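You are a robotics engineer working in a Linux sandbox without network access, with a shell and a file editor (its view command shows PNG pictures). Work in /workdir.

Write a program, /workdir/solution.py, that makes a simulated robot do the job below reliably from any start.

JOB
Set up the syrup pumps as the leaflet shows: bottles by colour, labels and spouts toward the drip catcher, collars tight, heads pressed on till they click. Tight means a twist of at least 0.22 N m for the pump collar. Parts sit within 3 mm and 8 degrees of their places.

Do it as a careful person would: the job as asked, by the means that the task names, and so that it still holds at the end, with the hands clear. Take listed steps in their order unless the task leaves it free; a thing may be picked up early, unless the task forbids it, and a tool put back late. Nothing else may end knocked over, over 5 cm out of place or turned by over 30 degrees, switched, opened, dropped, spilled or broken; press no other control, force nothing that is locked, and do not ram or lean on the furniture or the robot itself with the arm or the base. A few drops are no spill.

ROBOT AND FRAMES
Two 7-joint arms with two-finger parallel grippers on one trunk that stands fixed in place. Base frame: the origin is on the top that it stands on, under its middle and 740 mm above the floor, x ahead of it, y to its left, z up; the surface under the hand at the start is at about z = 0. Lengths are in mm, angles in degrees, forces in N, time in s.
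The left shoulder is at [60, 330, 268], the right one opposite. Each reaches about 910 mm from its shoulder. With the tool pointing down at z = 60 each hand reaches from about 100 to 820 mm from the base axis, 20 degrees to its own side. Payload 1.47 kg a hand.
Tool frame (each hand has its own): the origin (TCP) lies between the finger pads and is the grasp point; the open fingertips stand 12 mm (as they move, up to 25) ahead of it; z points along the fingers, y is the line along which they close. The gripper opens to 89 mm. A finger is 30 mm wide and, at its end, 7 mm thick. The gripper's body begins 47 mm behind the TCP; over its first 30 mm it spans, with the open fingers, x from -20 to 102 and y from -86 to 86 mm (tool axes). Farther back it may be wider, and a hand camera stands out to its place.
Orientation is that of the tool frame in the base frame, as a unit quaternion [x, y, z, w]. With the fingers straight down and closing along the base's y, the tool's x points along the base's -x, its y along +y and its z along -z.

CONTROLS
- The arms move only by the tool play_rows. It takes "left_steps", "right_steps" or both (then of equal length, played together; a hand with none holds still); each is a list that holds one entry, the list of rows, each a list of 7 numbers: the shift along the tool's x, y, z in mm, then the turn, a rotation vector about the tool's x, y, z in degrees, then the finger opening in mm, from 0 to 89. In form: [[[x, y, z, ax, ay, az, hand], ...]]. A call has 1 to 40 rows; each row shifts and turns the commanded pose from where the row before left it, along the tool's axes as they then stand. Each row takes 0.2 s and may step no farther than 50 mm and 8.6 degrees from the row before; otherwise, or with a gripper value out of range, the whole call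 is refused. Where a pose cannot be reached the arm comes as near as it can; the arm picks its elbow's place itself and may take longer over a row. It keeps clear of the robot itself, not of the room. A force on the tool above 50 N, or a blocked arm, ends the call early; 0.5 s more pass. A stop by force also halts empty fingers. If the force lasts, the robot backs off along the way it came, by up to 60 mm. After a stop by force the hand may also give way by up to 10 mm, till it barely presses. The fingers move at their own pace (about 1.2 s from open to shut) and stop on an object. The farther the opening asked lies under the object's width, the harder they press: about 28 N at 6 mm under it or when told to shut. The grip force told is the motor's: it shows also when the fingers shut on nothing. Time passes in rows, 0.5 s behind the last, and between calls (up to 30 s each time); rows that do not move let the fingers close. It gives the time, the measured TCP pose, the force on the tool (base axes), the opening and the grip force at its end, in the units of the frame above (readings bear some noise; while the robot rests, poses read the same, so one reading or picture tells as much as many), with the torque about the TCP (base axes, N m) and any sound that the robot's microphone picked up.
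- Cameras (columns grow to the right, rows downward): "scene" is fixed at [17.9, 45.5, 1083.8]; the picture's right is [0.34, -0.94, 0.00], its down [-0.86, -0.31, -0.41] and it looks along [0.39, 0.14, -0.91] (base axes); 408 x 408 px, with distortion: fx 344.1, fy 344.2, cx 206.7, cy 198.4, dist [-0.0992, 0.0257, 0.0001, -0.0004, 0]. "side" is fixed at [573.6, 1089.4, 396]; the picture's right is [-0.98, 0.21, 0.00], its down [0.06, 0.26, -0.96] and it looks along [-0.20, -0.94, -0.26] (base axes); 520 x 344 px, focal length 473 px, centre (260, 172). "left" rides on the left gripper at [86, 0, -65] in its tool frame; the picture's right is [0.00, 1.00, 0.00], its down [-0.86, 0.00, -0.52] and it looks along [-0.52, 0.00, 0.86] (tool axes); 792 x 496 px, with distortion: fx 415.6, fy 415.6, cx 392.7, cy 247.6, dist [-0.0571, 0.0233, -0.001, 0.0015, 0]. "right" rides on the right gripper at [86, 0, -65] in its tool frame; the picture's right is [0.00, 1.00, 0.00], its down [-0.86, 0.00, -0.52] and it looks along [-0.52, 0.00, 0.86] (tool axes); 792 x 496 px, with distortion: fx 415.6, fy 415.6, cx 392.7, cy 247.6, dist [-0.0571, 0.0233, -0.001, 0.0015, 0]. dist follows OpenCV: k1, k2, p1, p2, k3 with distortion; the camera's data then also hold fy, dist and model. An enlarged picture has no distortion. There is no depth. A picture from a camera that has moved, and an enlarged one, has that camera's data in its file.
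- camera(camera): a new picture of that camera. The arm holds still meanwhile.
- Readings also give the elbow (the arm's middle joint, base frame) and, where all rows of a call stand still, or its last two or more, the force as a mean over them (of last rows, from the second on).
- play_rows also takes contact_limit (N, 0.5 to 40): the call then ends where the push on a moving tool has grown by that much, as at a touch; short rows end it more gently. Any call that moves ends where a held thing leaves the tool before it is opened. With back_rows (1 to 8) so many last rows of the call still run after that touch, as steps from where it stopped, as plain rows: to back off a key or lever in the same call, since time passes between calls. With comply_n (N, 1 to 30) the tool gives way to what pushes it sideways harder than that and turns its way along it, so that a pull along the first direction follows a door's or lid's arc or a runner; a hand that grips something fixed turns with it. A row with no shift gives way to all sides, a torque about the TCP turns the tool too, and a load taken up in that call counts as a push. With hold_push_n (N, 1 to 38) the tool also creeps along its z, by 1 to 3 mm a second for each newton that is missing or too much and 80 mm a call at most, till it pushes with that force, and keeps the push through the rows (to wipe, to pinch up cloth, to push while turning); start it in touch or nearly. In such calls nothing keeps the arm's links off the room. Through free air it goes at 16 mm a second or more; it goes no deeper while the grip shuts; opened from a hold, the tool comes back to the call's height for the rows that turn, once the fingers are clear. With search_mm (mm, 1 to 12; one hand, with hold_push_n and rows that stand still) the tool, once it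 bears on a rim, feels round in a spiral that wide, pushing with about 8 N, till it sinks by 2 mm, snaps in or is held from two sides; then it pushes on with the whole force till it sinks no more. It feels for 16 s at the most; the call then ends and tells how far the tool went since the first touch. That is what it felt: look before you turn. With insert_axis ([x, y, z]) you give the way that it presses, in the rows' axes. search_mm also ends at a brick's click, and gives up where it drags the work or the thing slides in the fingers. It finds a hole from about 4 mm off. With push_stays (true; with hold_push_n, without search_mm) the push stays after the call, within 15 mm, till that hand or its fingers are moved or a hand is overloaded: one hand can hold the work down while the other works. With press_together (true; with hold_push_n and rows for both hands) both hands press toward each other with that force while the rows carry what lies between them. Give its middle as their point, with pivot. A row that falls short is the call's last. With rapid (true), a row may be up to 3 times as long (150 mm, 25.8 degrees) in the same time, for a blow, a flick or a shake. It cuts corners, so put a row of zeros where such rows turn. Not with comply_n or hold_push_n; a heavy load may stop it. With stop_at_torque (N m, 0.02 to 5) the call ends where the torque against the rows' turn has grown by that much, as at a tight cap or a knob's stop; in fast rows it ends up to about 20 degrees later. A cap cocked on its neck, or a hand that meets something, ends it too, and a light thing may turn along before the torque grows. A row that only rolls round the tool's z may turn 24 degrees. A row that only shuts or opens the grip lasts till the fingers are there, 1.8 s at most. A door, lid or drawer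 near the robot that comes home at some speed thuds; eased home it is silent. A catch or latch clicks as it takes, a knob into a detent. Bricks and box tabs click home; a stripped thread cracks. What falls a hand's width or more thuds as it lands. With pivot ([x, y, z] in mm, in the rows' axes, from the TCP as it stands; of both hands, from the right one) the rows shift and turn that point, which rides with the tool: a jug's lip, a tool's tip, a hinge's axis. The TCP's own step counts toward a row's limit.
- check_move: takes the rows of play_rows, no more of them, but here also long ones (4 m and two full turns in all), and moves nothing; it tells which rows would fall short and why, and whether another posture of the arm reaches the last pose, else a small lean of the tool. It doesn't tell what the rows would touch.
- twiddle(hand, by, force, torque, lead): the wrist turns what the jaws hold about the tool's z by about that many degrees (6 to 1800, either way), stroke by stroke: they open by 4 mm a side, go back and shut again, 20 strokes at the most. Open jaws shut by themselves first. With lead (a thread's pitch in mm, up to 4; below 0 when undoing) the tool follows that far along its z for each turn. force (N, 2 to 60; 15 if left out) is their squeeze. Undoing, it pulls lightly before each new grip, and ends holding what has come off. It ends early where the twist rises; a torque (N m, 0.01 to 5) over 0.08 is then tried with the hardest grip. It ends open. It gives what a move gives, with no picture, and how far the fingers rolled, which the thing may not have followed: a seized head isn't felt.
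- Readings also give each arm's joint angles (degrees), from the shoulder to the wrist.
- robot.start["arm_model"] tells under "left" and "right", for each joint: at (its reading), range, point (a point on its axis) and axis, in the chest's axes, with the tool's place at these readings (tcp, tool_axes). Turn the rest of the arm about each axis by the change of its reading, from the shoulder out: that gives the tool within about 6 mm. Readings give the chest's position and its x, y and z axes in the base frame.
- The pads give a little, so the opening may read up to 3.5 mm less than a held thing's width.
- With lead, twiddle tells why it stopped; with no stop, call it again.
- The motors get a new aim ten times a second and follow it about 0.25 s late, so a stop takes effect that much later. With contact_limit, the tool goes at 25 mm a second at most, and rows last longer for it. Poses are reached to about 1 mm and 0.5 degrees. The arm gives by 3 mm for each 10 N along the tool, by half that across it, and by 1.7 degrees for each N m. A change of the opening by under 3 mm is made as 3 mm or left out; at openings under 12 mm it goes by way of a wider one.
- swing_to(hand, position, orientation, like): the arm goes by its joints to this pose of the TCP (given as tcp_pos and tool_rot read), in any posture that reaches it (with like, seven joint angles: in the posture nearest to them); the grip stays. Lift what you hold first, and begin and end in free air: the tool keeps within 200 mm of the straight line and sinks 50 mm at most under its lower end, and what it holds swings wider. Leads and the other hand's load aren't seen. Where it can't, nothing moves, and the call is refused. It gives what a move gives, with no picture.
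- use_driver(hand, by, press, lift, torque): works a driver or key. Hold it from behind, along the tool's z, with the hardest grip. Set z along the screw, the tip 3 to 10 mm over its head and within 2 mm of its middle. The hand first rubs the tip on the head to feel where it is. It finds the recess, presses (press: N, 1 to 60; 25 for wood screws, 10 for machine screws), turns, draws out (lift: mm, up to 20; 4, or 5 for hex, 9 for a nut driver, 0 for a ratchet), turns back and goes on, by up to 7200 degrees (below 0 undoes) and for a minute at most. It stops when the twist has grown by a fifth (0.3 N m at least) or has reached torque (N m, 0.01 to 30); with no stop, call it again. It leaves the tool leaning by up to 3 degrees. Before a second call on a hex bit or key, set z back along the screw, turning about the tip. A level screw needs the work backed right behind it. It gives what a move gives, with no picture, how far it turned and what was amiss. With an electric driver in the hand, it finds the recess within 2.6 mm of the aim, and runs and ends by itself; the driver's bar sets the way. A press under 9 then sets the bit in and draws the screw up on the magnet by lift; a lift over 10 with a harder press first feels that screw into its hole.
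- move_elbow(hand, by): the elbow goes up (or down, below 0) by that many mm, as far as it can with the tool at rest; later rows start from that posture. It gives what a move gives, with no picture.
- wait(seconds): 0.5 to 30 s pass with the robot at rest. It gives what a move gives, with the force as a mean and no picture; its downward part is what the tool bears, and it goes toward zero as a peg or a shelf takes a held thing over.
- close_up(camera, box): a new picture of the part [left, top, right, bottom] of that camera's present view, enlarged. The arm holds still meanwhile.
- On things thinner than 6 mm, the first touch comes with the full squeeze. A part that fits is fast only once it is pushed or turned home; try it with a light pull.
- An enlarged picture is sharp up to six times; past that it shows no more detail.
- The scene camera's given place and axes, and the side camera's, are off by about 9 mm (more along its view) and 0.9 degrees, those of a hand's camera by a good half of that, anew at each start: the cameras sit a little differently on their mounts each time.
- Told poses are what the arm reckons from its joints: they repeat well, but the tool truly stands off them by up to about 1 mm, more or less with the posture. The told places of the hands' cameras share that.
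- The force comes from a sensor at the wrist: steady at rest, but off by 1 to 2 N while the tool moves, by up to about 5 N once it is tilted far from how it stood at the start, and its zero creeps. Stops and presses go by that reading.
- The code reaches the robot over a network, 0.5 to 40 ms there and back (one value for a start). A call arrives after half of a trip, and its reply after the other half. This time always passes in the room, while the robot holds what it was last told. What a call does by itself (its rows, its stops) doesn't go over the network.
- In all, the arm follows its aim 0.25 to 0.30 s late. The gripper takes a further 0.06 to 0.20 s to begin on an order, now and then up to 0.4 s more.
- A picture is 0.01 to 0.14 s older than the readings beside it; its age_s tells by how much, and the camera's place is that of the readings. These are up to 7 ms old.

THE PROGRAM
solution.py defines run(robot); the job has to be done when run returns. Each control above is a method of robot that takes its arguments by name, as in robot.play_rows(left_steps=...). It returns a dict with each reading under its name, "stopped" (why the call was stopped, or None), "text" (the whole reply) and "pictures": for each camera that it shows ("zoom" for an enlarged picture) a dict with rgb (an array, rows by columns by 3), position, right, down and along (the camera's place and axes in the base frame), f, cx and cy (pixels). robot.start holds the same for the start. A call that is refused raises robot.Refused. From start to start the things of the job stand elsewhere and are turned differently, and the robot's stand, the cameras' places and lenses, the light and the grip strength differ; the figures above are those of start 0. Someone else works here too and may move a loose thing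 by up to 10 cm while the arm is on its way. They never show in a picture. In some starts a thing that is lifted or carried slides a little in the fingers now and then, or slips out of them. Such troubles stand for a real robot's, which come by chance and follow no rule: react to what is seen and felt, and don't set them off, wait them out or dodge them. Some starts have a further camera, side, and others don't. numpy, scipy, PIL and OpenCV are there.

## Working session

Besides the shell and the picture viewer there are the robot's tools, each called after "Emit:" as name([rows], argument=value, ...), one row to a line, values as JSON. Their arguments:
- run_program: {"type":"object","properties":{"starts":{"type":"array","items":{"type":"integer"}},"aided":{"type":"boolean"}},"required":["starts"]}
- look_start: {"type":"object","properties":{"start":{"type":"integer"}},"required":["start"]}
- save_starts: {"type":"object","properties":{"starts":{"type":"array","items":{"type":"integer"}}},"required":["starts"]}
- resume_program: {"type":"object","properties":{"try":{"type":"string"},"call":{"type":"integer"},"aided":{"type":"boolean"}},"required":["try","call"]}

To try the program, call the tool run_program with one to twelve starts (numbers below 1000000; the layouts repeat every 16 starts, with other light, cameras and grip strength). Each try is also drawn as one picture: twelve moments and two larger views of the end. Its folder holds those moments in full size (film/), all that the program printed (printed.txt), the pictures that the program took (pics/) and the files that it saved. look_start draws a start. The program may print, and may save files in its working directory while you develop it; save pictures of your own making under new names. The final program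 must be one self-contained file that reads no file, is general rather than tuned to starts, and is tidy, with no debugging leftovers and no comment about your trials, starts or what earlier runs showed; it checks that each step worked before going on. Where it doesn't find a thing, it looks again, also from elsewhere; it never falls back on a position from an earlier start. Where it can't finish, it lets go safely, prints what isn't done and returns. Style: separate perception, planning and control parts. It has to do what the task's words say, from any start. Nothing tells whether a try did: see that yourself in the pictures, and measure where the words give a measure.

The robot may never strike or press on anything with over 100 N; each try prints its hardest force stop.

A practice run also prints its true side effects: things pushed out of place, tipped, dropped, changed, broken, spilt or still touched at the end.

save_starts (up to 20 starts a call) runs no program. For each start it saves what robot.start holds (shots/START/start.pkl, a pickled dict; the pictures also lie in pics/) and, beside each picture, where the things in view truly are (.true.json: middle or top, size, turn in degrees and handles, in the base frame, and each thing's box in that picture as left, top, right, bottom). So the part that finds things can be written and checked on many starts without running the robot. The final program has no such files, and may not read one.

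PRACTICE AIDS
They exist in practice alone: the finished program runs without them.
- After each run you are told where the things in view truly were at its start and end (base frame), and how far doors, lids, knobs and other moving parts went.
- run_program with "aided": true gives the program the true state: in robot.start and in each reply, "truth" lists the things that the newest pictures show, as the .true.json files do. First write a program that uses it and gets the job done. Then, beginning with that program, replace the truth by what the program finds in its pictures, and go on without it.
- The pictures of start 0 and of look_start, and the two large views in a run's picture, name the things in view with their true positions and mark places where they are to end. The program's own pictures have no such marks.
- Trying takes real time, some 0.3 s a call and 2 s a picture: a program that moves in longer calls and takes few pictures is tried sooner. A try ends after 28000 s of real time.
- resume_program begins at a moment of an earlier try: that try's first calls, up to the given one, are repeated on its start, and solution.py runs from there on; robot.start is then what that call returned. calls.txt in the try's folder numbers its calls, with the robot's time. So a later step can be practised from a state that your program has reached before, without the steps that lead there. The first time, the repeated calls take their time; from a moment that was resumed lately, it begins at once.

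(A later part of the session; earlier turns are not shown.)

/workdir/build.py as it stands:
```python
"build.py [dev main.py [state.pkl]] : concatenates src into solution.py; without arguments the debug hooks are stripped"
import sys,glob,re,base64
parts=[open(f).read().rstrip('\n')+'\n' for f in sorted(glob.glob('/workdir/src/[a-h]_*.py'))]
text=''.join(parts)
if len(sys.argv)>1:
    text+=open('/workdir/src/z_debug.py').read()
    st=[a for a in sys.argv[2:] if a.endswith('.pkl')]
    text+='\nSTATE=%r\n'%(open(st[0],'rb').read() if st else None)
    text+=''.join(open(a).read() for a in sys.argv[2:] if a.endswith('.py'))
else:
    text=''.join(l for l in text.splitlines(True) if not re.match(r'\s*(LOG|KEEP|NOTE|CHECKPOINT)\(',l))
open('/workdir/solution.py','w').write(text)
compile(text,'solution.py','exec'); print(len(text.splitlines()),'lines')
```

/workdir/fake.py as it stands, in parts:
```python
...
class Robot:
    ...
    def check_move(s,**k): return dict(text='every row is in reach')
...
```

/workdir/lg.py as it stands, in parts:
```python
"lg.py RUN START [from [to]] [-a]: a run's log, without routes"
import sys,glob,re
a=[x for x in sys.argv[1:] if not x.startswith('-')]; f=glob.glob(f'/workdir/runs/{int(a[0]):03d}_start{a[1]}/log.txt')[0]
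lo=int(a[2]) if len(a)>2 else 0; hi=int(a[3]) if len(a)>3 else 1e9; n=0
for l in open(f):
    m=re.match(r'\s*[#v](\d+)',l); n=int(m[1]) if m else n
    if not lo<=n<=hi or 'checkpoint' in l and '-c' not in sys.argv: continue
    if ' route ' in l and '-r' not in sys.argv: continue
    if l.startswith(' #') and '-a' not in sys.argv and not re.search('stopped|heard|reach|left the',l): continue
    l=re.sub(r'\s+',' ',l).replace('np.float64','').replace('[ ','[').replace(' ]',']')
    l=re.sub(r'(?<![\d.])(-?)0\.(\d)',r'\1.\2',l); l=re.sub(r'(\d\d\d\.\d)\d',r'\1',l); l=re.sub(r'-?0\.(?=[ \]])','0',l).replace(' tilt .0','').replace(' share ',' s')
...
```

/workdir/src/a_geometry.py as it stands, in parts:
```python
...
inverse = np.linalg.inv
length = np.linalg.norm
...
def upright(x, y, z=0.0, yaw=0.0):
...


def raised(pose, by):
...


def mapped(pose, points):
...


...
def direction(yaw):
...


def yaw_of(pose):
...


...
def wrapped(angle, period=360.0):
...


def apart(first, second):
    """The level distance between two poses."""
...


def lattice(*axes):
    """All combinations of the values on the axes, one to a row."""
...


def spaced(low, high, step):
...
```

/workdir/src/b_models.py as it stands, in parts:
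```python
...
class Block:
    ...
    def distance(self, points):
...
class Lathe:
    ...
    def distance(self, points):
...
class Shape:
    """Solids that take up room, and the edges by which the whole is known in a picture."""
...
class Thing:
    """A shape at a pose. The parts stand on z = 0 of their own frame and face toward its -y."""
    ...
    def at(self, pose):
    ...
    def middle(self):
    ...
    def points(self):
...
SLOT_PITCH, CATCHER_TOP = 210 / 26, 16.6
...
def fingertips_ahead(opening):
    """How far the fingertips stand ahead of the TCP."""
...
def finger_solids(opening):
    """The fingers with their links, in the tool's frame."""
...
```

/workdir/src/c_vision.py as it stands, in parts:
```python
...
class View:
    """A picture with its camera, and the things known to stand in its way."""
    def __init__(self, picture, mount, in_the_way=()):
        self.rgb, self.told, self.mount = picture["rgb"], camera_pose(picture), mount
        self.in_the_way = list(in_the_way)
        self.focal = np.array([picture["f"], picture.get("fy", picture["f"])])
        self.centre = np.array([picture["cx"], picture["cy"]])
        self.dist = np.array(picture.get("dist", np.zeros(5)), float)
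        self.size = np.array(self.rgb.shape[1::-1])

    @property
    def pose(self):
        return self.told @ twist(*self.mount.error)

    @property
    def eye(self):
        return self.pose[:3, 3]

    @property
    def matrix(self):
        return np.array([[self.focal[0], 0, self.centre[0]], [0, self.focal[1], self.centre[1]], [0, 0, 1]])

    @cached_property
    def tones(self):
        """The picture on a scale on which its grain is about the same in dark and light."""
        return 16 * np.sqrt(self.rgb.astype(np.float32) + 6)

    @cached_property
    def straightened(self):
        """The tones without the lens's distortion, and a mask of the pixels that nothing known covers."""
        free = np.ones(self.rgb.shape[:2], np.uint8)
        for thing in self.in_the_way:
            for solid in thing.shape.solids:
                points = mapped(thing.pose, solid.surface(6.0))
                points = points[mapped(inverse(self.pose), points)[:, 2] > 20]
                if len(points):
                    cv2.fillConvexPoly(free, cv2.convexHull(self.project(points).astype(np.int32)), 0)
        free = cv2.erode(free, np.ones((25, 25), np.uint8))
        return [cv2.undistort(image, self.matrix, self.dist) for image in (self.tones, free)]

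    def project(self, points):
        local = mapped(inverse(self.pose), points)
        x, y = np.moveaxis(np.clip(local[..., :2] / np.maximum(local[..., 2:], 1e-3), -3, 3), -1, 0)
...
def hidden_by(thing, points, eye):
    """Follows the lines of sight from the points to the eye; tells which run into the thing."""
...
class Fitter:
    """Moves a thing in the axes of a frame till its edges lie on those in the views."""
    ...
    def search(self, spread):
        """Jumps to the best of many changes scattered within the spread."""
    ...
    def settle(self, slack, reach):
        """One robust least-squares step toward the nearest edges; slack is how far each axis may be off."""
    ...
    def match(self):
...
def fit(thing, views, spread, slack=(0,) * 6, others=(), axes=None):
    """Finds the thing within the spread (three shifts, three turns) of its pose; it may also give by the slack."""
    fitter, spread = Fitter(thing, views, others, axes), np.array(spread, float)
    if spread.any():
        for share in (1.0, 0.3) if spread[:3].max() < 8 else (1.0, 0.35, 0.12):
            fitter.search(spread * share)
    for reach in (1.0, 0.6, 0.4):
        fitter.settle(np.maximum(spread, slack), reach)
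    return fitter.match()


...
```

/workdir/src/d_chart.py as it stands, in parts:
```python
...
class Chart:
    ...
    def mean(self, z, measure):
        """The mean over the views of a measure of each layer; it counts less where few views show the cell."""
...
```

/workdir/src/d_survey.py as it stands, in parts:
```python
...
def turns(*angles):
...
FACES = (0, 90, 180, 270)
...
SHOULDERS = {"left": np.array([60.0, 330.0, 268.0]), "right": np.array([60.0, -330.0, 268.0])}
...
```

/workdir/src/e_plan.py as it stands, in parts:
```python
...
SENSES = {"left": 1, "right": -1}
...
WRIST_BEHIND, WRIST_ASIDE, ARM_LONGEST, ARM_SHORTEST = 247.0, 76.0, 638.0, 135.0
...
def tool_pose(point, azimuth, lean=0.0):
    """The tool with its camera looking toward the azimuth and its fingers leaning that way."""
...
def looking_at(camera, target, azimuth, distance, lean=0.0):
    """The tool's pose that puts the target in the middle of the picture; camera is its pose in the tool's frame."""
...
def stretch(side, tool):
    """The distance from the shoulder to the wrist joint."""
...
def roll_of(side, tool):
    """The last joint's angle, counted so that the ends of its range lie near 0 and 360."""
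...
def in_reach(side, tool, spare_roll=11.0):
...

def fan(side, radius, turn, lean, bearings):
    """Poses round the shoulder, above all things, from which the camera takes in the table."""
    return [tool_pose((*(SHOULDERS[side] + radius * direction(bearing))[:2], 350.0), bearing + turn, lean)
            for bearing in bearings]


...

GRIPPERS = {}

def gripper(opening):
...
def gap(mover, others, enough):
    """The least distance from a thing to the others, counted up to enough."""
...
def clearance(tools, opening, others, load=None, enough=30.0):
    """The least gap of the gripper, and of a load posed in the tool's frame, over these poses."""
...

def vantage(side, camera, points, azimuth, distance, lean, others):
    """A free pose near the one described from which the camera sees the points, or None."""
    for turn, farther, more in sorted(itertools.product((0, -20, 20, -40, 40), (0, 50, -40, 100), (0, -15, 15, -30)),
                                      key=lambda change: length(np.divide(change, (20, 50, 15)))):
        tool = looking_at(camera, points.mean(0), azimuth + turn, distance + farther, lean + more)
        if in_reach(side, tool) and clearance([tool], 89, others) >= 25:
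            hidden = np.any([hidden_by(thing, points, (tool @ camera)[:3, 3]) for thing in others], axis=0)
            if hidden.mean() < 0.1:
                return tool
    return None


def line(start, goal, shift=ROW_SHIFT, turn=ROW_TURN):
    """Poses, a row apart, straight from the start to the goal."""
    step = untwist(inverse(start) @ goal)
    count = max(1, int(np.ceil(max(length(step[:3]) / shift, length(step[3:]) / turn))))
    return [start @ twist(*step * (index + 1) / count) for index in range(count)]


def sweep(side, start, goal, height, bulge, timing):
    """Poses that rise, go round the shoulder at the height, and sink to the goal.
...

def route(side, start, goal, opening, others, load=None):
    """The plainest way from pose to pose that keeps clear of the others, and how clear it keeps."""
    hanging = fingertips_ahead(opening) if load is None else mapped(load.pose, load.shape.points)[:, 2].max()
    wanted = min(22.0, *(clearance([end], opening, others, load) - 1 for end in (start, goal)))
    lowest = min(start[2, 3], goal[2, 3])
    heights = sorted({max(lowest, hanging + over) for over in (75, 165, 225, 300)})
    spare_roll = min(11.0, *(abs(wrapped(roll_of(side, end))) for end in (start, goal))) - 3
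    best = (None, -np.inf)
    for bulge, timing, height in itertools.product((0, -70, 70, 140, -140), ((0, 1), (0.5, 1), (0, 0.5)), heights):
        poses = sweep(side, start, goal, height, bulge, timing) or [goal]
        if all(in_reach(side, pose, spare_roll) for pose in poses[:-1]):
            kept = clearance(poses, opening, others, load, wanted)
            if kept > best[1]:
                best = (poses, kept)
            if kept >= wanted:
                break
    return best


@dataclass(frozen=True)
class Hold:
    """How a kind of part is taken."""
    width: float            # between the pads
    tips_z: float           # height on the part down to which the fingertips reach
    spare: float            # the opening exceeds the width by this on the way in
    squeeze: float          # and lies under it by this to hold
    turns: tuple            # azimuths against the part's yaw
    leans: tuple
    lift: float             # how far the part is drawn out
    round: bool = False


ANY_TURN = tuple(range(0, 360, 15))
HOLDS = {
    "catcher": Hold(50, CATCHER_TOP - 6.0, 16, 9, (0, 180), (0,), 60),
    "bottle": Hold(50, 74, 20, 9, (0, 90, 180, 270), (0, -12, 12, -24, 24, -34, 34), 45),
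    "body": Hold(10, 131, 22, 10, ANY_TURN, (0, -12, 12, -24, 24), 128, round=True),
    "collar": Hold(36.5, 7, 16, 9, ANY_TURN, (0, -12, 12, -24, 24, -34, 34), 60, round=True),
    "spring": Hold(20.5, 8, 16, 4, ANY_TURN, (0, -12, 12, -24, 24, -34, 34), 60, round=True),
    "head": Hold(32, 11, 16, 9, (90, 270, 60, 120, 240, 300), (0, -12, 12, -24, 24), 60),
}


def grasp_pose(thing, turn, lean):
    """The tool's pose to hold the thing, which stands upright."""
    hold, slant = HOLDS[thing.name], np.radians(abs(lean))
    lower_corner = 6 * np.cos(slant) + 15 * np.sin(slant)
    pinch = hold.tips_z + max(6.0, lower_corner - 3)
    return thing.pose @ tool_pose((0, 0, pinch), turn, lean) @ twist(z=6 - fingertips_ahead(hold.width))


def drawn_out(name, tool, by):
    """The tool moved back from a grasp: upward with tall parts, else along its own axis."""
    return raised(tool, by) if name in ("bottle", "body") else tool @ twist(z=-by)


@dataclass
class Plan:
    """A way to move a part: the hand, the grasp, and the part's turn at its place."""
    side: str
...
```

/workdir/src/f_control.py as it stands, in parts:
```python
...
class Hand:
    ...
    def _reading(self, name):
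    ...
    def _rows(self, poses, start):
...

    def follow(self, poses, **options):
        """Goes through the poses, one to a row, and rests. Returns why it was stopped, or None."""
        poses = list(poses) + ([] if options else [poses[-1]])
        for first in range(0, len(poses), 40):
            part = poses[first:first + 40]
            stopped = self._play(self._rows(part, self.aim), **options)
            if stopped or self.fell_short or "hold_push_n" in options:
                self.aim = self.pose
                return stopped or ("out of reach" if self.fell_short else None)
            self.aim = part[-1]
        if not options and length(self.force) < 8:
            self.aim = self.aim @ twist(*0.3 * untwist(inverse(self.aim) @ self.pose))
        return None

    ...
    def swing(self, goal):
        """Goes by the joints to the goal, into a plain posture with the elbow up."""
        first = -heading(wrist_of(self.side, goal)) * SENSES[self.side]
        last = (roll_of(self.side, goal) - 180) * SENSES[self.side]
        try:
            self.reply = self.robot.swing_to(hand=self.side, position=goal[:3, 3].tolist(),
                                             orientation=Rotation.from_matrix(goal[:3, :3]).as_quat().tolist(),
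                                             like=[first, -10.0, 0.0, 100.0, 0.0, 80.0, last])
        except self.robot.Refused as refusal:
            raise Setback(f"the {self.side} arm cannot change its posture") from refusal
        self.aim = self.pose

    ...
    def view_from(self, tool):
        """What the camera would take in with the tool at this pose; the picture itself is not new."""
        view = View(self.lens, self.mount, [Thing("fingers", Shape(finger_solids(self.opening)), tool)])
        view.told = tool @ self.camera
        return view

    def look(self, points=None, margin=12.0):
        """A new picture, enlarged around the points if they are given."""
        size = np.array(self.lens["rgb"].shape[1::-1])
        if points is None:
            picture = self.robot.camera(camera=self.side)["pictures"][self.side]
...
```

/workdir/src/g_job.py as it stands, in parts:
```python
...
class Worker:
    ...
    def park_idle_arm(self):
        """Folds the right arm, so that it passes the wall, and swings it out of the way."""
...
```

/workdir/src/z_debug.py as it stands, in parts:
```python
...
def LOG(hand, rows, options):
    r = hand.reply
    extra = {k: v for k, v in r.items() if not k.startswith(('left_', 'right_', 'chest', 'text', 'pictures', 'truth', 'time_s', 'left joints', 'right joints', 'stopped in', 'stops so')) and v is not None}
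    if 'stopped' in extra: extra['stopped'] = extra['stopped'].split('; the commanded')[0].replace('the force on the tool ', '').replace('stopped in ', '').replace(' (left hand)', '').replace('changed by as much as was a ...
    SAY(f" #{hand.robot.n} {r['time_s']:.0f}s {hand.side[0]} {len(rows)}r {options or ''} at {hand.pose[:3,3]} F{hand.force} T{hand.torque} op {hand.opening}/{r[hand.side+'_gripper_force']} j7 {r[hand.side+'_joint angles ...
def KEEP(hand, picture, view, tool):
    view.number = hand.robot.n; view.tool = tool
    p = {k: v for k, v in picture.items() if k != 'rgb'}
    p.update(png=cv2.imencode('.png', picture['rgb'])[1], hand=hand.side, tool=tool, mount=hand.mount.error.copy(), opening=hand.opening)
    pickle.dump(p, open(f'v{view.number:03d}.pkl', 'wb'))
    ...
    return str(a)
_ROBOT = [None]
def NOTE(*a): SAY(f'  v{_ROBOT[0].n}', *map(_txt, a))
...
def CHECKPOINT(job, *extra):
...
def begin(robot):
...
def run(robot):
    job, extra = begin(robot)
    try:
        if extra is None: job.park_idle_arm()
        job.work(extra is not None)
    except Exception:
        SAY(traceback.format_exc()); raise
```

View /workdir/v/m.png

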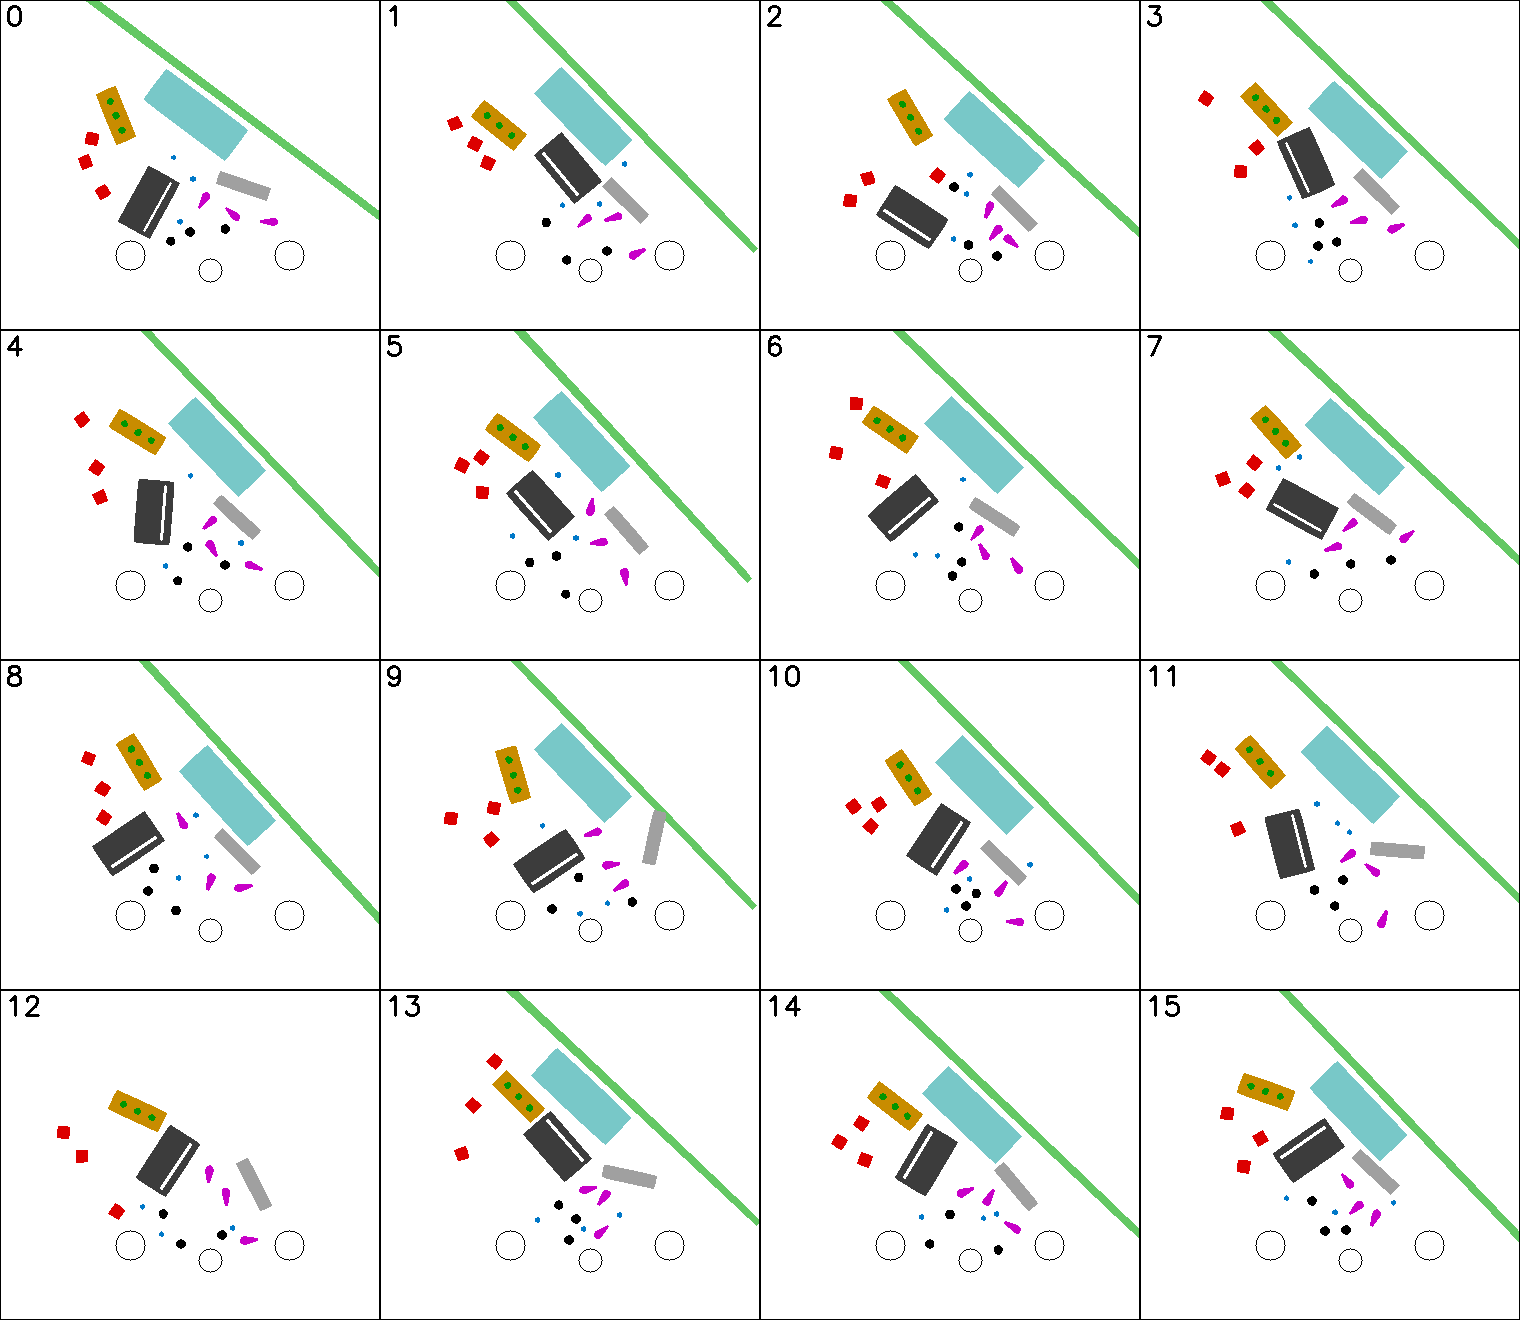

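```bash
cd /workdir && for s in 3 10; do echo == $s; python3 lg.py 22 $s | grep -E "calibrated|caddy \[|in hand|slid|lowered" | grep -v sight | sed -E 's/\[\[.*(s[.1][0-9.]+ n [0-9]+)\]/\1/' | cut -c1-90 | awk '{printf "%s | ", $0; if (NR%2==0) print ""}' | head -26; done
```

```text
== 3
v37 caddy s.94 n 1756 [.05 1.78 8.07 -.17 .3 .25] | v49 calibrated [-.18 1.09 8.12 -.21 .32 .39] s.95 n 1784 | 
v58 in hand catcher s.98 n 142 [-.05 .83 -.07 .01 0 -.02] | v60 in hand catcher s.99 n 142 [.55 .06 -.17 .03 -.1 .11] | 
v75 in hand bottle s.73 n 101 [-.6 -.42 0 .16 -.19 -.1] | v77 in hand bottle s.63 n 104 [0 .9 .05 -.02 -.28 .02] | 
v77 slid bottle s.60 n 107 [-3.36 .14 4.36 .06 1.19 -.1] | v79 lowered [-.6 .34 .46 -.29 .01 -.35] [-.2 -.3 .4] | 
v89 in hand bottle s.74 n 100 [-.39 -.22 .06 .09 -.23 -.01] | v136 in hand bottle s.92 n 101 [-.23 .1 .18 .13 -.66 .02] | 
v138 in hand bottle s.90 n 101 [.09 -.23 .13 -.16 .32 -.09] | v140 lowered [-.27 -.07 -.63 -.1 -.12 -.09] [-.6 .6 .2] | 
v150 in hand bottle s.73 n 96 [.44 .07 .08 .01 -.25 -.02] | v152 in hand bottle s.76 n 98 [.79 .58 .18 -.22 -.59 .02] | 
v154 lowered [-.07 .21 -.25 -.25 -.05 -.24] [-.7 .3 2.3] | v164 in hand body s.90 n 156 [.58 -.09 -.01 .39 .01 0] | 
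v166 in hand body s.75 n 156 [-.06 .13 .02 -.01 .09 0] | v168 lowered [.05 -.06 .2 .05 -.12 -.03] [-.5 .7 -.4] | 
v178 in hand body s.75 n 154 [-1.71 -.1 -.03 .31 .57 0] | v180 in hand body s.71 n 157 [1.95 .16 .06 -.04 -.44 0] | 
v183 lowered [-.08 -1.02 -.31 .04 .02 .18] [-.6 .7 .8] | v193 in hand body s.90 n 136 [.07 -.25 .02 .25 .03 .05] | 
v195 in hand body s.81 n 138 [-.39 .04 0 -.11 -.07 -.02] | v197 lowered [.69 -.85 -.19 .14 -.02 .21] [-.2 .7 -.4] | 
v207 in hand collar s.88 n 100 [-.21 -.1 -.08 -.05 -.08 0] | v209 in hand collar s.88 n 100 [.68 -.15 .09 -.02 .06 0] | 
v211 lowered [.27 -.61 2.59 -.08 .03 .09] [-.1 .7 -.9] | v228 in hand collar s.94 n 100 [.02 -.14 -.01 -.03 -.24 0] | 
v230 in hand collar s.91 n 100 [.08 .45 .19 -.02 .2 0] | v232 lowered [-.04 -.29 .02 -.11 .06 -.03] [-.2 .8 .3] | 
v249 in hand collar s.93 n 101 [.01 -.12 -.04 -.04 -.06 .01] | v251 in hand collar s.92 n 101 [.44 .01 .04 -.01 0 0] | 
v253 lowered [.65 .29 2.91 .08 .16 -.02] [-.1 .3 -.4] | v270 in hand spring s.78 n 58 [.27 -.11 .05 -.05 -.14 0] | 
v272 in hand spring s.66 n 58 [1.81 -.07 .08 -.01 -.02 0] | v272 slid spring s.95 n 59 [-.04 -.17 1.58 -.09 -6.73 -.01] | 
v274 lowered [-.18 .17 -.3 .08 .29 -.1] [-.1 .7 .2] | v284 in hand spring s.74 n 57 [.81 -.4 .06 -.01 -.02 0] | 
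v286 in hand spring s.75 n 59 [-1.11 .02 .03 -.01 -.01 0] | v288 lowered [.05 0 .37 .03 -.05 -.05] [.1 1.1 .2] | 
v298 in hand spring s.85 n 60 [-.05 .51 .14 .02 .1 0] | v300 in hand spring s.72 n 57 [.26 -.04 .05 -.01 0 0] | 
v302 lowered [-.66 -.46 9.77 -.12 0 .04] [.1 .4 0] | v304 in hand spring s.61 n 56 [2.32 -.07 .04 -.01 .06 0] | 
v304 slid spring s.59 n 54 [5.01 .12 .59 -.07 .94 .01] | v306 lowered [1.19 .18 .54 -.13 .17 .05] [-.2 .2 .4] | 
v316 in hand head s.81 n 99 [-.56 0 -.14 -.16 .67 .4] | v318 in hand head s.84 n 101 [.25 .15 -.07 .01 .37 .14] | 
v320 lowered [.13 .53 17.72 .16 -.03 -.19] [.1 .6 -.8] | v322 in hand head s.84 n 99 [-.27 .03 -.13 .03 .06 .06] | 
v324 lowered [-.49 .15 14.65 .22 0 .16] [0 .3 -.2] | v350 in hand head s.82 n 87 [.07 -.14 -.16 .03 0 -.09] | 
== 10
v37 caddy s.95 n 1701 [3.25 1.12 -11.86 -.52 .22 -.08] | v49 calibrated [2.36 .53 -12.59 -.61 .29 -.02] s.98 n 1816 | 
v60 in hand catcher s.99 n 177 [-.07 -.93 -.01 .03 -.09 0] | v62 in hand catcher s.97 n 178 [.55 1.22 -.41 -.01 0 -.02] | 
v77 in hand bottle s.50 n 119 [1.09 .19 0 .22 -.41 -.04] | v77 slid bottle s.87 n 131 [-1.63 .73 2.42 .05 -.23 -.02] | 
v79 in hand bottle s.56 n 112 [-4.05 .19 .07 .08 -1.09 .02] | v79 slid bottle s.47 n 118 [-6.34 -.17 4.44 -.32 4.25 .07] | 
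v81 lowered [.26 .47 21.02 -.01 -.21 -.21] [0 .3 .5] | v83 lowered [-.71 -2.41 20.92 -.01 -.46 1.33] [.5 -.4 .1] | 
v85 in hand bottle s.52 n 117 [-.17 .1 .01 -.14 -.19 .03] | v85 slid bottle s.53 n 118 [-.14 .06 -.14 -.22 -.24 .05] | 
v87 lowered [-.6 .53 21.11 -.11 .34 -.51] [0 -.3 .4] | v89 lowered [-3.83 1.44 20.71 -.03 -.24 -1.53] [1. -.4 -.2] | 
v91 in hand bottle s.49 n 116 [-.12 -.36 -.02 .02 .18 .03] | v91 slid bottle s.49 n 106 [-.49 -.39 -.05 .01 .65 .05] | 
v93 lowered [-1.48 .73 20.86 .28 .41 -.16] [.3 .1 .1] | v95 lowered [1.2 .86 21.18 .39 .61 -.16] [-.2 -.1 .1] | 
v144 in hand bottle s.76 n 119 [-.8 .68 .09 .07 .26 .03] | v146 in hand bottle s.50 n 129 [1.45 -.94 -.01 -.03 -.7 -.05] | 
v146 slid bottle s.51 n 112 [-6.81 -.14 6.8 -.3 4.01 .06] | v148 lowered [.43 .7 -.07 .25 -.19 .18] [-.2 -.4 .3] | 
v158 in hand bottle s.71 n 121 [.52 -.57 .34 .1 -.52 -.12] | v160 in hand bottle s.75 n 123 [.59 .99 .12 -.29 .51 .11] | 
v162 lowered [0 .61 -.06 .23 .14 .01] [-.2 -.5 .3] | v172 in hand bottle s.73 n 122 [-.5 -.29 .08 .05 .19 -.02] | 
v174 in hand bottle s.70 n 128 [.64 .83 .02 .07 .51 .07] | v174 slid bottle s.62 n 122 [2.2 .56 .64 -.06 -.97 .17] | 
v176 lowered [.49 -.17 .01 .12 -.21 -.09] [.3 -1. .1] | v186 in hand body s.90 n 146 [.21 .08 .06 -.05 -.21 0] | 
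v188 in hand body s.90 n 153 [.24 .12 .05 .21 -.01 0] | v191 lowered [-.77 -.18 -.11 -.04 .24 .03] [0 -.4 -.1] | 
v201 in hand body s.85 n 165 [-.62 -.24 -.01 .06 -.26 0] | v203 in hand body s.82 n 165 [.77 -.29 -.02 -.11 .21 0] | 
v206 lowered [-.39 -.34 -.47 -.02 .29 .05] [.2 -.6 .1] | v216 in hand body s.88 n 148 [-.04 .32 .02 -.32 .12 0] | 
v218 in hand body s.79 n 164 [.46 -.01 -.04 .24 -.08 0] | v220 lowered [.62 .26 -.28 .4 -.07 .35] [-.2 -.8 .6] | 
v230 in hand collar s.84 n 110 [-.3 .12 .02 -.03 .12 0] | v232 in hand collar s.82 n 110 [-.36 .5 .03 -.03 0 0] | 
v234 lowered [.32 -.07 -.15 .05 .04 -.03] [-.3 -.6 .2] | v252 in hand collar s.86 n 111 [.32 .34 .06 -.02 -.47 0] | 
v254 in hand collar s.79 n 112 [-1.03 .58 .1 -.06 .41 0] | v256 lowered [.22 -.43 3.04 -.1 -.33 .02] [-.2 -.4 .2] | 
v273 in hand collar s.77 n 111 [-.29 .62 -.05 -.04 -.4 .01] | v275 in hand collar s.86 n 111 [-.5 .22 .05 -.04 .29 .01] | 
v277 lowered [.64 -.67 5.76 -.15 .03 .07] [0 -.7 .6] | v294 in hand spring s.92 n 72 [-.41 -.44 .01 0 -.22 0] | 
v296 in hand spring s.72 n 72 [-.11 .49 .01 -.01 -.18 0] | v298 lowered [.14 -.19 .48 -.16 -.15 .19] [.5 -.5 .7] | 
v308 in hand spring s.69 n 72 [-1.73 .35 -.06 -.05 -.2 0] | v308 slid spring s.94 n 72 [-1.61 .33 1.55 .07 -9.69 .01] | 
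```

```bash
cd /workdir && cp -r src v/src_022 && python3 - <<'E'
import re
p='src/e_plan.py'; s=open(p).read()
a=s.index('def vantage('); b=s.index('def line(')
s=s[:a]+'''def vantages(side, camera, points, azimuth, distance, lean, others):
    """Free poses near the one described from which the camera sees the points, the nearest first."""
    for turn, farther, more in sorted(itertools.product((0, -20, 20, -40, 40), (0, 50, -40, 100), (0, -15, 15, -30)),
                                      key=lambda change: length(np.divide(change, (20, 50, 15)))):
        tool = looking_at(camera, points.mean(0), azimuth + turn, distance + farther, lean + more)
        if in_reach(side, tool) and clearance([tool], 89, others) >= 25:
            hidden = np.any([hidden_by(thing, points, (tool @ camera)[:3, 3]) for thing in others], axis=0)
            if hidden.mean() < 0.1:
                yield tool


'''+s[b:]
a=s.index('def route('); b=s.index('@dataclass(frozen=True)\nclass Hold')
s=s[:a]+'''def routes(side, start, goal, opening, others, load=None):
    """Ways from pose to pose that keep clear of the others: the roomy ones first, and of these the plainest."""
    hanging = fingertips_ahead(opening) if load is None else mapped(load.pose, load.shape.points)[:, 2].max()
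    heights = sorted({max(min(start[2, 3], goal[2, 3]), hanging + over) for over in (75, 165, 225, 300)})
    spare_roll = min(11.0, *(abs(wrapped(roll_of(side, end))) for end in (start, goal))) - 3
    end_gaps = [clearance([end], opening, others, load) for end in (start, goal)]

    def keeps(pose, margin):
        margin = min(margin, *(end_gap - 1 + 0.1 * apart(pose, end) for end_gap, end in zip(end_gaps, (start, goal))))
        return clearance([pose], opening, others, load, margin) >= margin

    for margin, bulge, timing, height in itertools.product(
            (22.0, 8.0) if end_gaps[1] > 0 else (), (0, -70, 70, 140, -140, -220), ((0, 1), (0.5, 1), (0, 0.5)), heights):
        poses = sweep(side, start, goal, height, bulge, timing) or [goal]
        if (all(in_reach(side, pose, spare_roll) for pose in poses[:-1] if apart(pose, start) > 1)
                and all(keeps(pose, margin) for pose in poses)):
            yield poses


def round_shoulder(side, bearing, radius, z, roll):
    return tool_pose((*(SHOULDERS[side] + radius * direction(bearing))[:2], z), bearing + roll)


def home(side, roll=180.0):
    """A pose in free air, far from the wall."""
    return round_shoulder(side, {"left": 40, "right": 60}[side], 400, 400, roll)


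# From home to where an arm is out of the other's way; the right one folds to pass the wall.
PARKING = {"left": [round_shoulder("left", 135, 490, 420, 180)],
           "right": [round_shoulder("right", bearing, radius, z, 270)
                     for bearing, radius, z in ((50, 185, 340), (-125, 185, 340), (-140, 490, 420))]}


'''+s[b:]
a=s.index('def fan('); b=s.index('GRIPPERS = {}')
s=s[:a]+'''def fan(radius, turn, lean, bearings):
    """Poses round the left shoulder, above all things, from which the camera takes in the table."""
    return [tool_pose((*(SHOULDERS["left"] + radius * direction(bearing))[:2], 350.0), bearing + turn, lean)
            for bearing in bearings]


SURVEYS = (fan(470, -45, 5, (-5, 25, 55)) + fan(470, -90, -18, range(48, -81, -16))
           + fan(300, 90, -18, range(-80, 49, 32)),
           fan(500, 60, -8, range(56, -73, -21)) + fan(340, -90, -10, range(-100, 81, 30)))

'''+s[b:]
s=s.replace('''    lift: float             # how far the part is drawn out
''','''    lift: float             # how far the part is drawn out
    hover: float            # how far above its place it is brought
''')
a=s.index('HOLDS = {'); b=s.index('def grasp_pose')
s=s[:a]+'''ANY_LEAN = (0, -12, 12, -24, 24, -34, 34)
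HOLDS = {
    "catcher": Hold(50, CATCHER_TOP - 6.0, 16, 9, (0, 180), (0,), 60, 32),
    "bottle": Hold(50, 74, 20, 9, FACES, ANY_LEAN, 45, 36),
    "body": Hold(10, 131, 22, 10, ANY_TURN, ANY_LEAN[:5], 128, 125, round=True),
    "collar": Hold(36.5, 7, 16, 9, ANY_TURN, ANY_LEAN, 60, 72, round=True),
    "spring": Hold(20.5, 8, 16, 4, ANY_TURN, ANY_LEAN, 60, 52, round=True),
    "head": Hold(32, 11, 16, 9, (90, 270, 60, 120, 240, 300), ANY_LEAN, 60, 32),
}
APPROACH, RETREAT = 75.0, 60.0
SIDE_COSTS = {"left": 0.0, "right": 25.0}


'''+s[b:]
a=s.index('@dataclass\nclass Plan')
s=s[:a]+'''@dataclass
class Plan:
    """A way to move a part: the arm, the grasp, and the part's pose at the end; without a pocket, on the table."""
    part: Thing
    side: str
    turn: float
    lean: float
    place: np.ndarray
    pocket: int
    cost: float

    @property
    def grasp(self):
        return grasp_pose(self.part, self.turn, self.lean)


def tightness(gap_left):
    return 60 * np.exp(-gap_left / 5)


def crowding(side, tool):
    """A cost that grows as the wrist comes near the other arm's shoulder."""
    other = SHOULDERS["right" if side == "left" else "left"]
    return 0.1 * max(260 - length(mapped(tool, (0, 0, -WRIST_BEHIND)) - other), 0)


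def pick_cost(side, thing, turn, lean, others):
    hold, tool = HOLDS[thing.name], grasp_pose(thing, turn, lean)
    way = [drawn_out(thing.name, tool, by) for by in (0, 25, 50, max(hold.lift, APPROACH))]
    if not all(in_reach(side, pose) for pose in (way[0], way[-1])):
        return None
    kept = clearance([*way, raised(tool, hold.lift)], hold.width + hold.spare, others, enough=25.0)
    if kept < 1 or gap(Thing("palm", gripper(hold.width + hold.spare), tool), [thing], 5.0) < 0:
        return None
    return (tightness(kept) + 0.5 * abs(lean) + 0.15 * max(stretch(side, way[-1]) - 590, 0) + crowding(side, tool)
            + 0.01 * abs(roll_of(side, tool) - 180))


def place_cost(side, thing, turn, lean, others):
    """What it costs to hold the thing so at its place, the thing's pose; None if that can't be done."""
    hold, tool = HOLDS[thing.name], grasp_pose(thing, turn, lean)
    way = [raised(tool, by) for by in (0, 30, max(hold.hover, RETREAT))]
    if not all(in_reach(side, pose, 14.0) for pose in (way[0], way[-1])):
        return None
    kept = clearance(way, hold.width + 10, others, enough=20.0)
    if kept < 1:
        return None
    return (tightness(kept) + 0.15 * max(stretch(side, way[-1]) - 570, 0) + 0.1 * max(260 - stretch(side, tool), 0)
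            + crowding(side, tool))


def plans(side, parts, place, pocket, others, passed):
    """The ways for an arm to take one of the parts to the place, best first. There it may come near the passed."""
    hold, found, ends = HOLDS[parts[0].name], [], {}
    alike = ANY_TURN if hold.round else (0, 180) if parts[0].name == "catcher" else (0,)
    for part, lean, turn in itertools.product(parts, hold.leans, hold.turns):
        if (pick := pick_cost(side, part, turn, lean, [other for other in others if other is not part])) is None:
            continue
        ways = []
        for pose in (place @ spin for spin in turns(*alike)):
            key = (lean, round(yaw_of(inverse(place) @ pose) + turn) % 360)
            if key not in ends:
                ends[key] = place_cost(side, part.at(pose), turn, lean,
                                       [other for other in others if other not in passed])
            if ends[key] is not None:
                rolls = [roll_of(side, grasp_pose(part.at(end), turn, lean)) for end in (part.pose, pose)]
                cost = SIDE_COSTS[side] + pick + ends[key] + 0.02 * abs(rolls[1] - rolls[0])
                ways.append(Plan(part, side, turn, lean, pose, pocket, cost))
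        found += sorted(ways, key=lambda plan: plan.cost)[:1]
    return sorted(found, key=lambda plan: plan.cost)


def way_of(plan, start, others):
    """The legs of the tool's whole way for a plan, or None if one of them has no clear route."""
    hold, tool = HOLDS[plan.part.name], plan.grasp
    load = plan.part.at(inverse(tool) @ plan.part.pose)
    lifted, end = raised(tool, hold.lift), plan.place @ inverse(load.pose)
    there = next(routes(plan.side, start, drawn_out(load.name, tool, APPROACH), hold.width + hold.spare, others), None)
    carry = there and next(routes(plan.side, lifted, raised(end, hold.hover), hold.width,
                                  [other for other in others if other is not plan.part], load), None)
    return carry and [there, [tool], [lifted], carry, [end], [raised(end, RETREAT)]]


def spare_places(part, others, most=6):
    """Open places on the table where a part can wait: amid the other things, and handy for both arms."""
    middles = np.array([thing.middle[:2] for thing in others if thing.name != "wall"], np.float32)
    hull, spots = cv2.convexHull(middles), lattice(range(100, 600, 25), range(-200, 700, 25), [20])
    spots = spots[[cv2.pointPolygonTest(hull, tuple(spot[:2]), True) > 0 for spot in spots]]
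    room = np.min([other.distance(spots) for other in others if other is not part], axis=0)
    room -= length(part.shape.points[:, :2], axis=1).max()
    reaches = np.array([length(spots[:, :2] - shoulder[:2], axis=1) for shoulder in SHOULDERS.values()])
    worth = np.minimum(room, 90) - 0.3 * np.maximum(abs(reaches[0] - 400) - 120, 0) - 0.05 * reaches[1]
    found = []
    for index in np.argsort(-worth):
        place = upright(*spots[index, :2])
        if room[index] > 15 and len(found) < most and all(apart(place, other) > 70 for other in found):
            found.append(place)
    return found


def stances(point, stroke, opening, others):
    """Sides and upright poses at the point with room to roll back by the stroke, the best first."""
    found = []
    for side, azimuth in itertools.product(SIDE_COSTS, ANY_TURN):
        tools = [tool_pose(point, azimuth - turned) for turned in spaced(-10, stroke + 10, 22)]
        if all(in_reach(side, tool, 30.0) for tool in tools) and (kept := clearance(tools, opening, others)) > 1:
            cost = SIDE_COSTS[side] + tightness(kept) + 0.01 * abs(roll_of(side, tools[0]) - stroke / 2 - 190)
            found.append((cost, side, tool_pose(point, azimuth)))
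    return [stance[1:] for stance in sorted(found, key=lambda stance: stance[0])]

'''
open(p,'w').write(s)

p='src/f_control.py'; s=open(p).read()
a=s.index('    @property\n    def wound_up'); b=s.index('    def follow(')
s=s[:a]+'''    @property
    def grips(self):
        return self._reading("gripper_force") > 4 and self.opening > 3

    @property
    def contorted(self):
        """Whether the arm has drifted far from the plain posture in which the plans take it to be."""
        joints = self._reading("joint angles")
        return abs(joints[2]) > 50 or abs(180 + joints[6] * SENSES[self.side] - roll_of(self.side, self.pose)) > 60

    def can_follow(self, *legs):
        """Asks the robot whether the arm gets through these lists of poses, one after the other."""
        for stride in itertools.count(1):
            poses = [pose for leg in legs for pose in leg[(len(leg) - 1) % stride::stride]]
            if len(poses) <= 40:
                break
        try:
            reply = self.robot.check_move(**{f"{self.side}_steps": [self._rows(poses, self.aim)]})
        except self.robot.Refused as refusal:
            NOTE("check refused", refusal)
            return False
        CHECKED(self, reply, poses)
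        return "every row is in reach" in reply["text"]

'''+s[b:]
s=s.replace('''        self.aim = self.pose

    def set_fingers''','''        LOG(self, [], {"swing": 1})
        self.aim = self.pose

    def set_fingers''')
s=s.replace('like=[first, -10.0, 0.0, 100.0, 0.0, 80.0, last]','like=[first, 0.0, 0.0, 100.0, 0.0, 90.0, last]')
s=s.replace('''        view = View(self.lens, self.mount, [Thing("fingers", Shape(finger_solids(self.opening)), tool)])
        view.told = tool @ self.camera
        return view
''','''        view = View(self.lens, self.mount, [Thing("fingers", Shape(finger_solids(self.opening)), tool)])
        view.told = tool @ self.camera
        return view

    def pose_in(self, view):
        """The tool's pose at the moment of one of its camera's views."""
        return view.told @ inverse(self.camera)
''')
open(p,'w').write(s)

p='src/c_vision.py'; s=open(p).read()
s=s.replace('''    fitter, spread = Fitter(thing, views, others, axes), np.array(spread, float)
    if spread.any():
        for share in (1.0, 0.3) if spread[:3].max() < 8 else (1.0, 0.35, 0.12):
            fitter.search(spread * share)
    for reach in (1.0, 0.6, 0.4):
        fitter.settle(np.maximum(spread, slack), reach)
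    return fitter.match()
''','''    spread, matches = np.array(spread, float), []
    for shares in ((), (1.0, 0.3) if spread[:3].max() < 8 else (1.0, 0.35, 0.12)):
        fitter = Fitter(thing, views, others, axes)
        for share in shares:
            fitter.search(spread * share)
        for reach in (1.0, 0.6, 0.4):
            fitter.settle(np.maximum(spread, slack), reach)
        matches.append(fitter.match())
    return max(matches, key=lambda match: match.share)
''')
open(p,'w').write(s)
s=open('build.py').read().replace('LOG|KEEP|NOTE|CHECKPOINT','LOG|KEEP|NOTE|CHECKPOINT|CHECKED'); open('build.py','w').write(s)
s=open('src/z_debug.py').read()
s=s.replace("""j7 {r[hand.side+'_joint angles'][6]:.0f} {extra or ''}")""","""J{[round(a) for a in r[hand.side+'_joint angles']]} {extra or ''}")""")
s=s.replace("def KEEP(","""def CHECKED(hand, reply, poses):
    if 'every row is in reach' not in reply['text']:
        import re; m = re.search(r'row (\\d+)', reply['text'])
        NOTE('cannot', len(poses), poses[min(int(m[1]), len(poses)) - 1][:3, 3].round() if m else '', reply['text'][:400].replace('\\n', ' '))
def KEEP(""")
s=s.replace("""    p.update(png=""","""    p.update(truth=hand.robot.last.get('truth'), reading=hand.pose, load=_JOB[0].load and (_JOB[0].load.name, _JOB[0].load.pose.copy()))
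    p.update(png=""")
s=s.replace("_ROBOT = [None]","_ROBOT, _JOB = [None], [None]")
s=s.replace("    job, extra = begin(robot)\n","    job, extra = begin(robot); _JOB[0] = job\n")
s=s.replace("        if extra is None: job.park_idle_arm()\n","        if extra is None: job.park(job.idle)\n")
open('src/z_debug.py','w').write(s)
E
grep -n "FACES" src/*.py | head -3; sed -n 1,12p src/x_base.py
```

```text
src/d_survey.py:121:FACES = (0, 90, 180, 270)
src/d_survey.py:134:    for turn in FACES:
src/d_survey.py:148:    unseen = [turn for turn in FACES if turn not in faces]
import numpy as np, cv2, pickle, time
from scipy.spatial.transform import Rotation as Rot
def rz(a): return Rot.from_euler('z',a,degrees=True).as_matrix()
def ry(a): return Rot.from_euler('y',a,degrees=True).as_matrix()
def rx(a): return Rot.from_euler('x',a,degrees=True).as_matrix()
DOWN=np.diag([-1.,1,-1])
def down(az,tilt=0):
    "camera looks toward azimuth az; tilt>0 points the fingers toward az"
    return rz(az)@ry(-tilt)@DOWN
SH={'left':np.array([60,330.]),'right':np.array([60,-330.])}
def split(R):
    z=R[:,2]; ax=np.cross([0,0,-1.],z); n=np.linalg.norm(ax)
```

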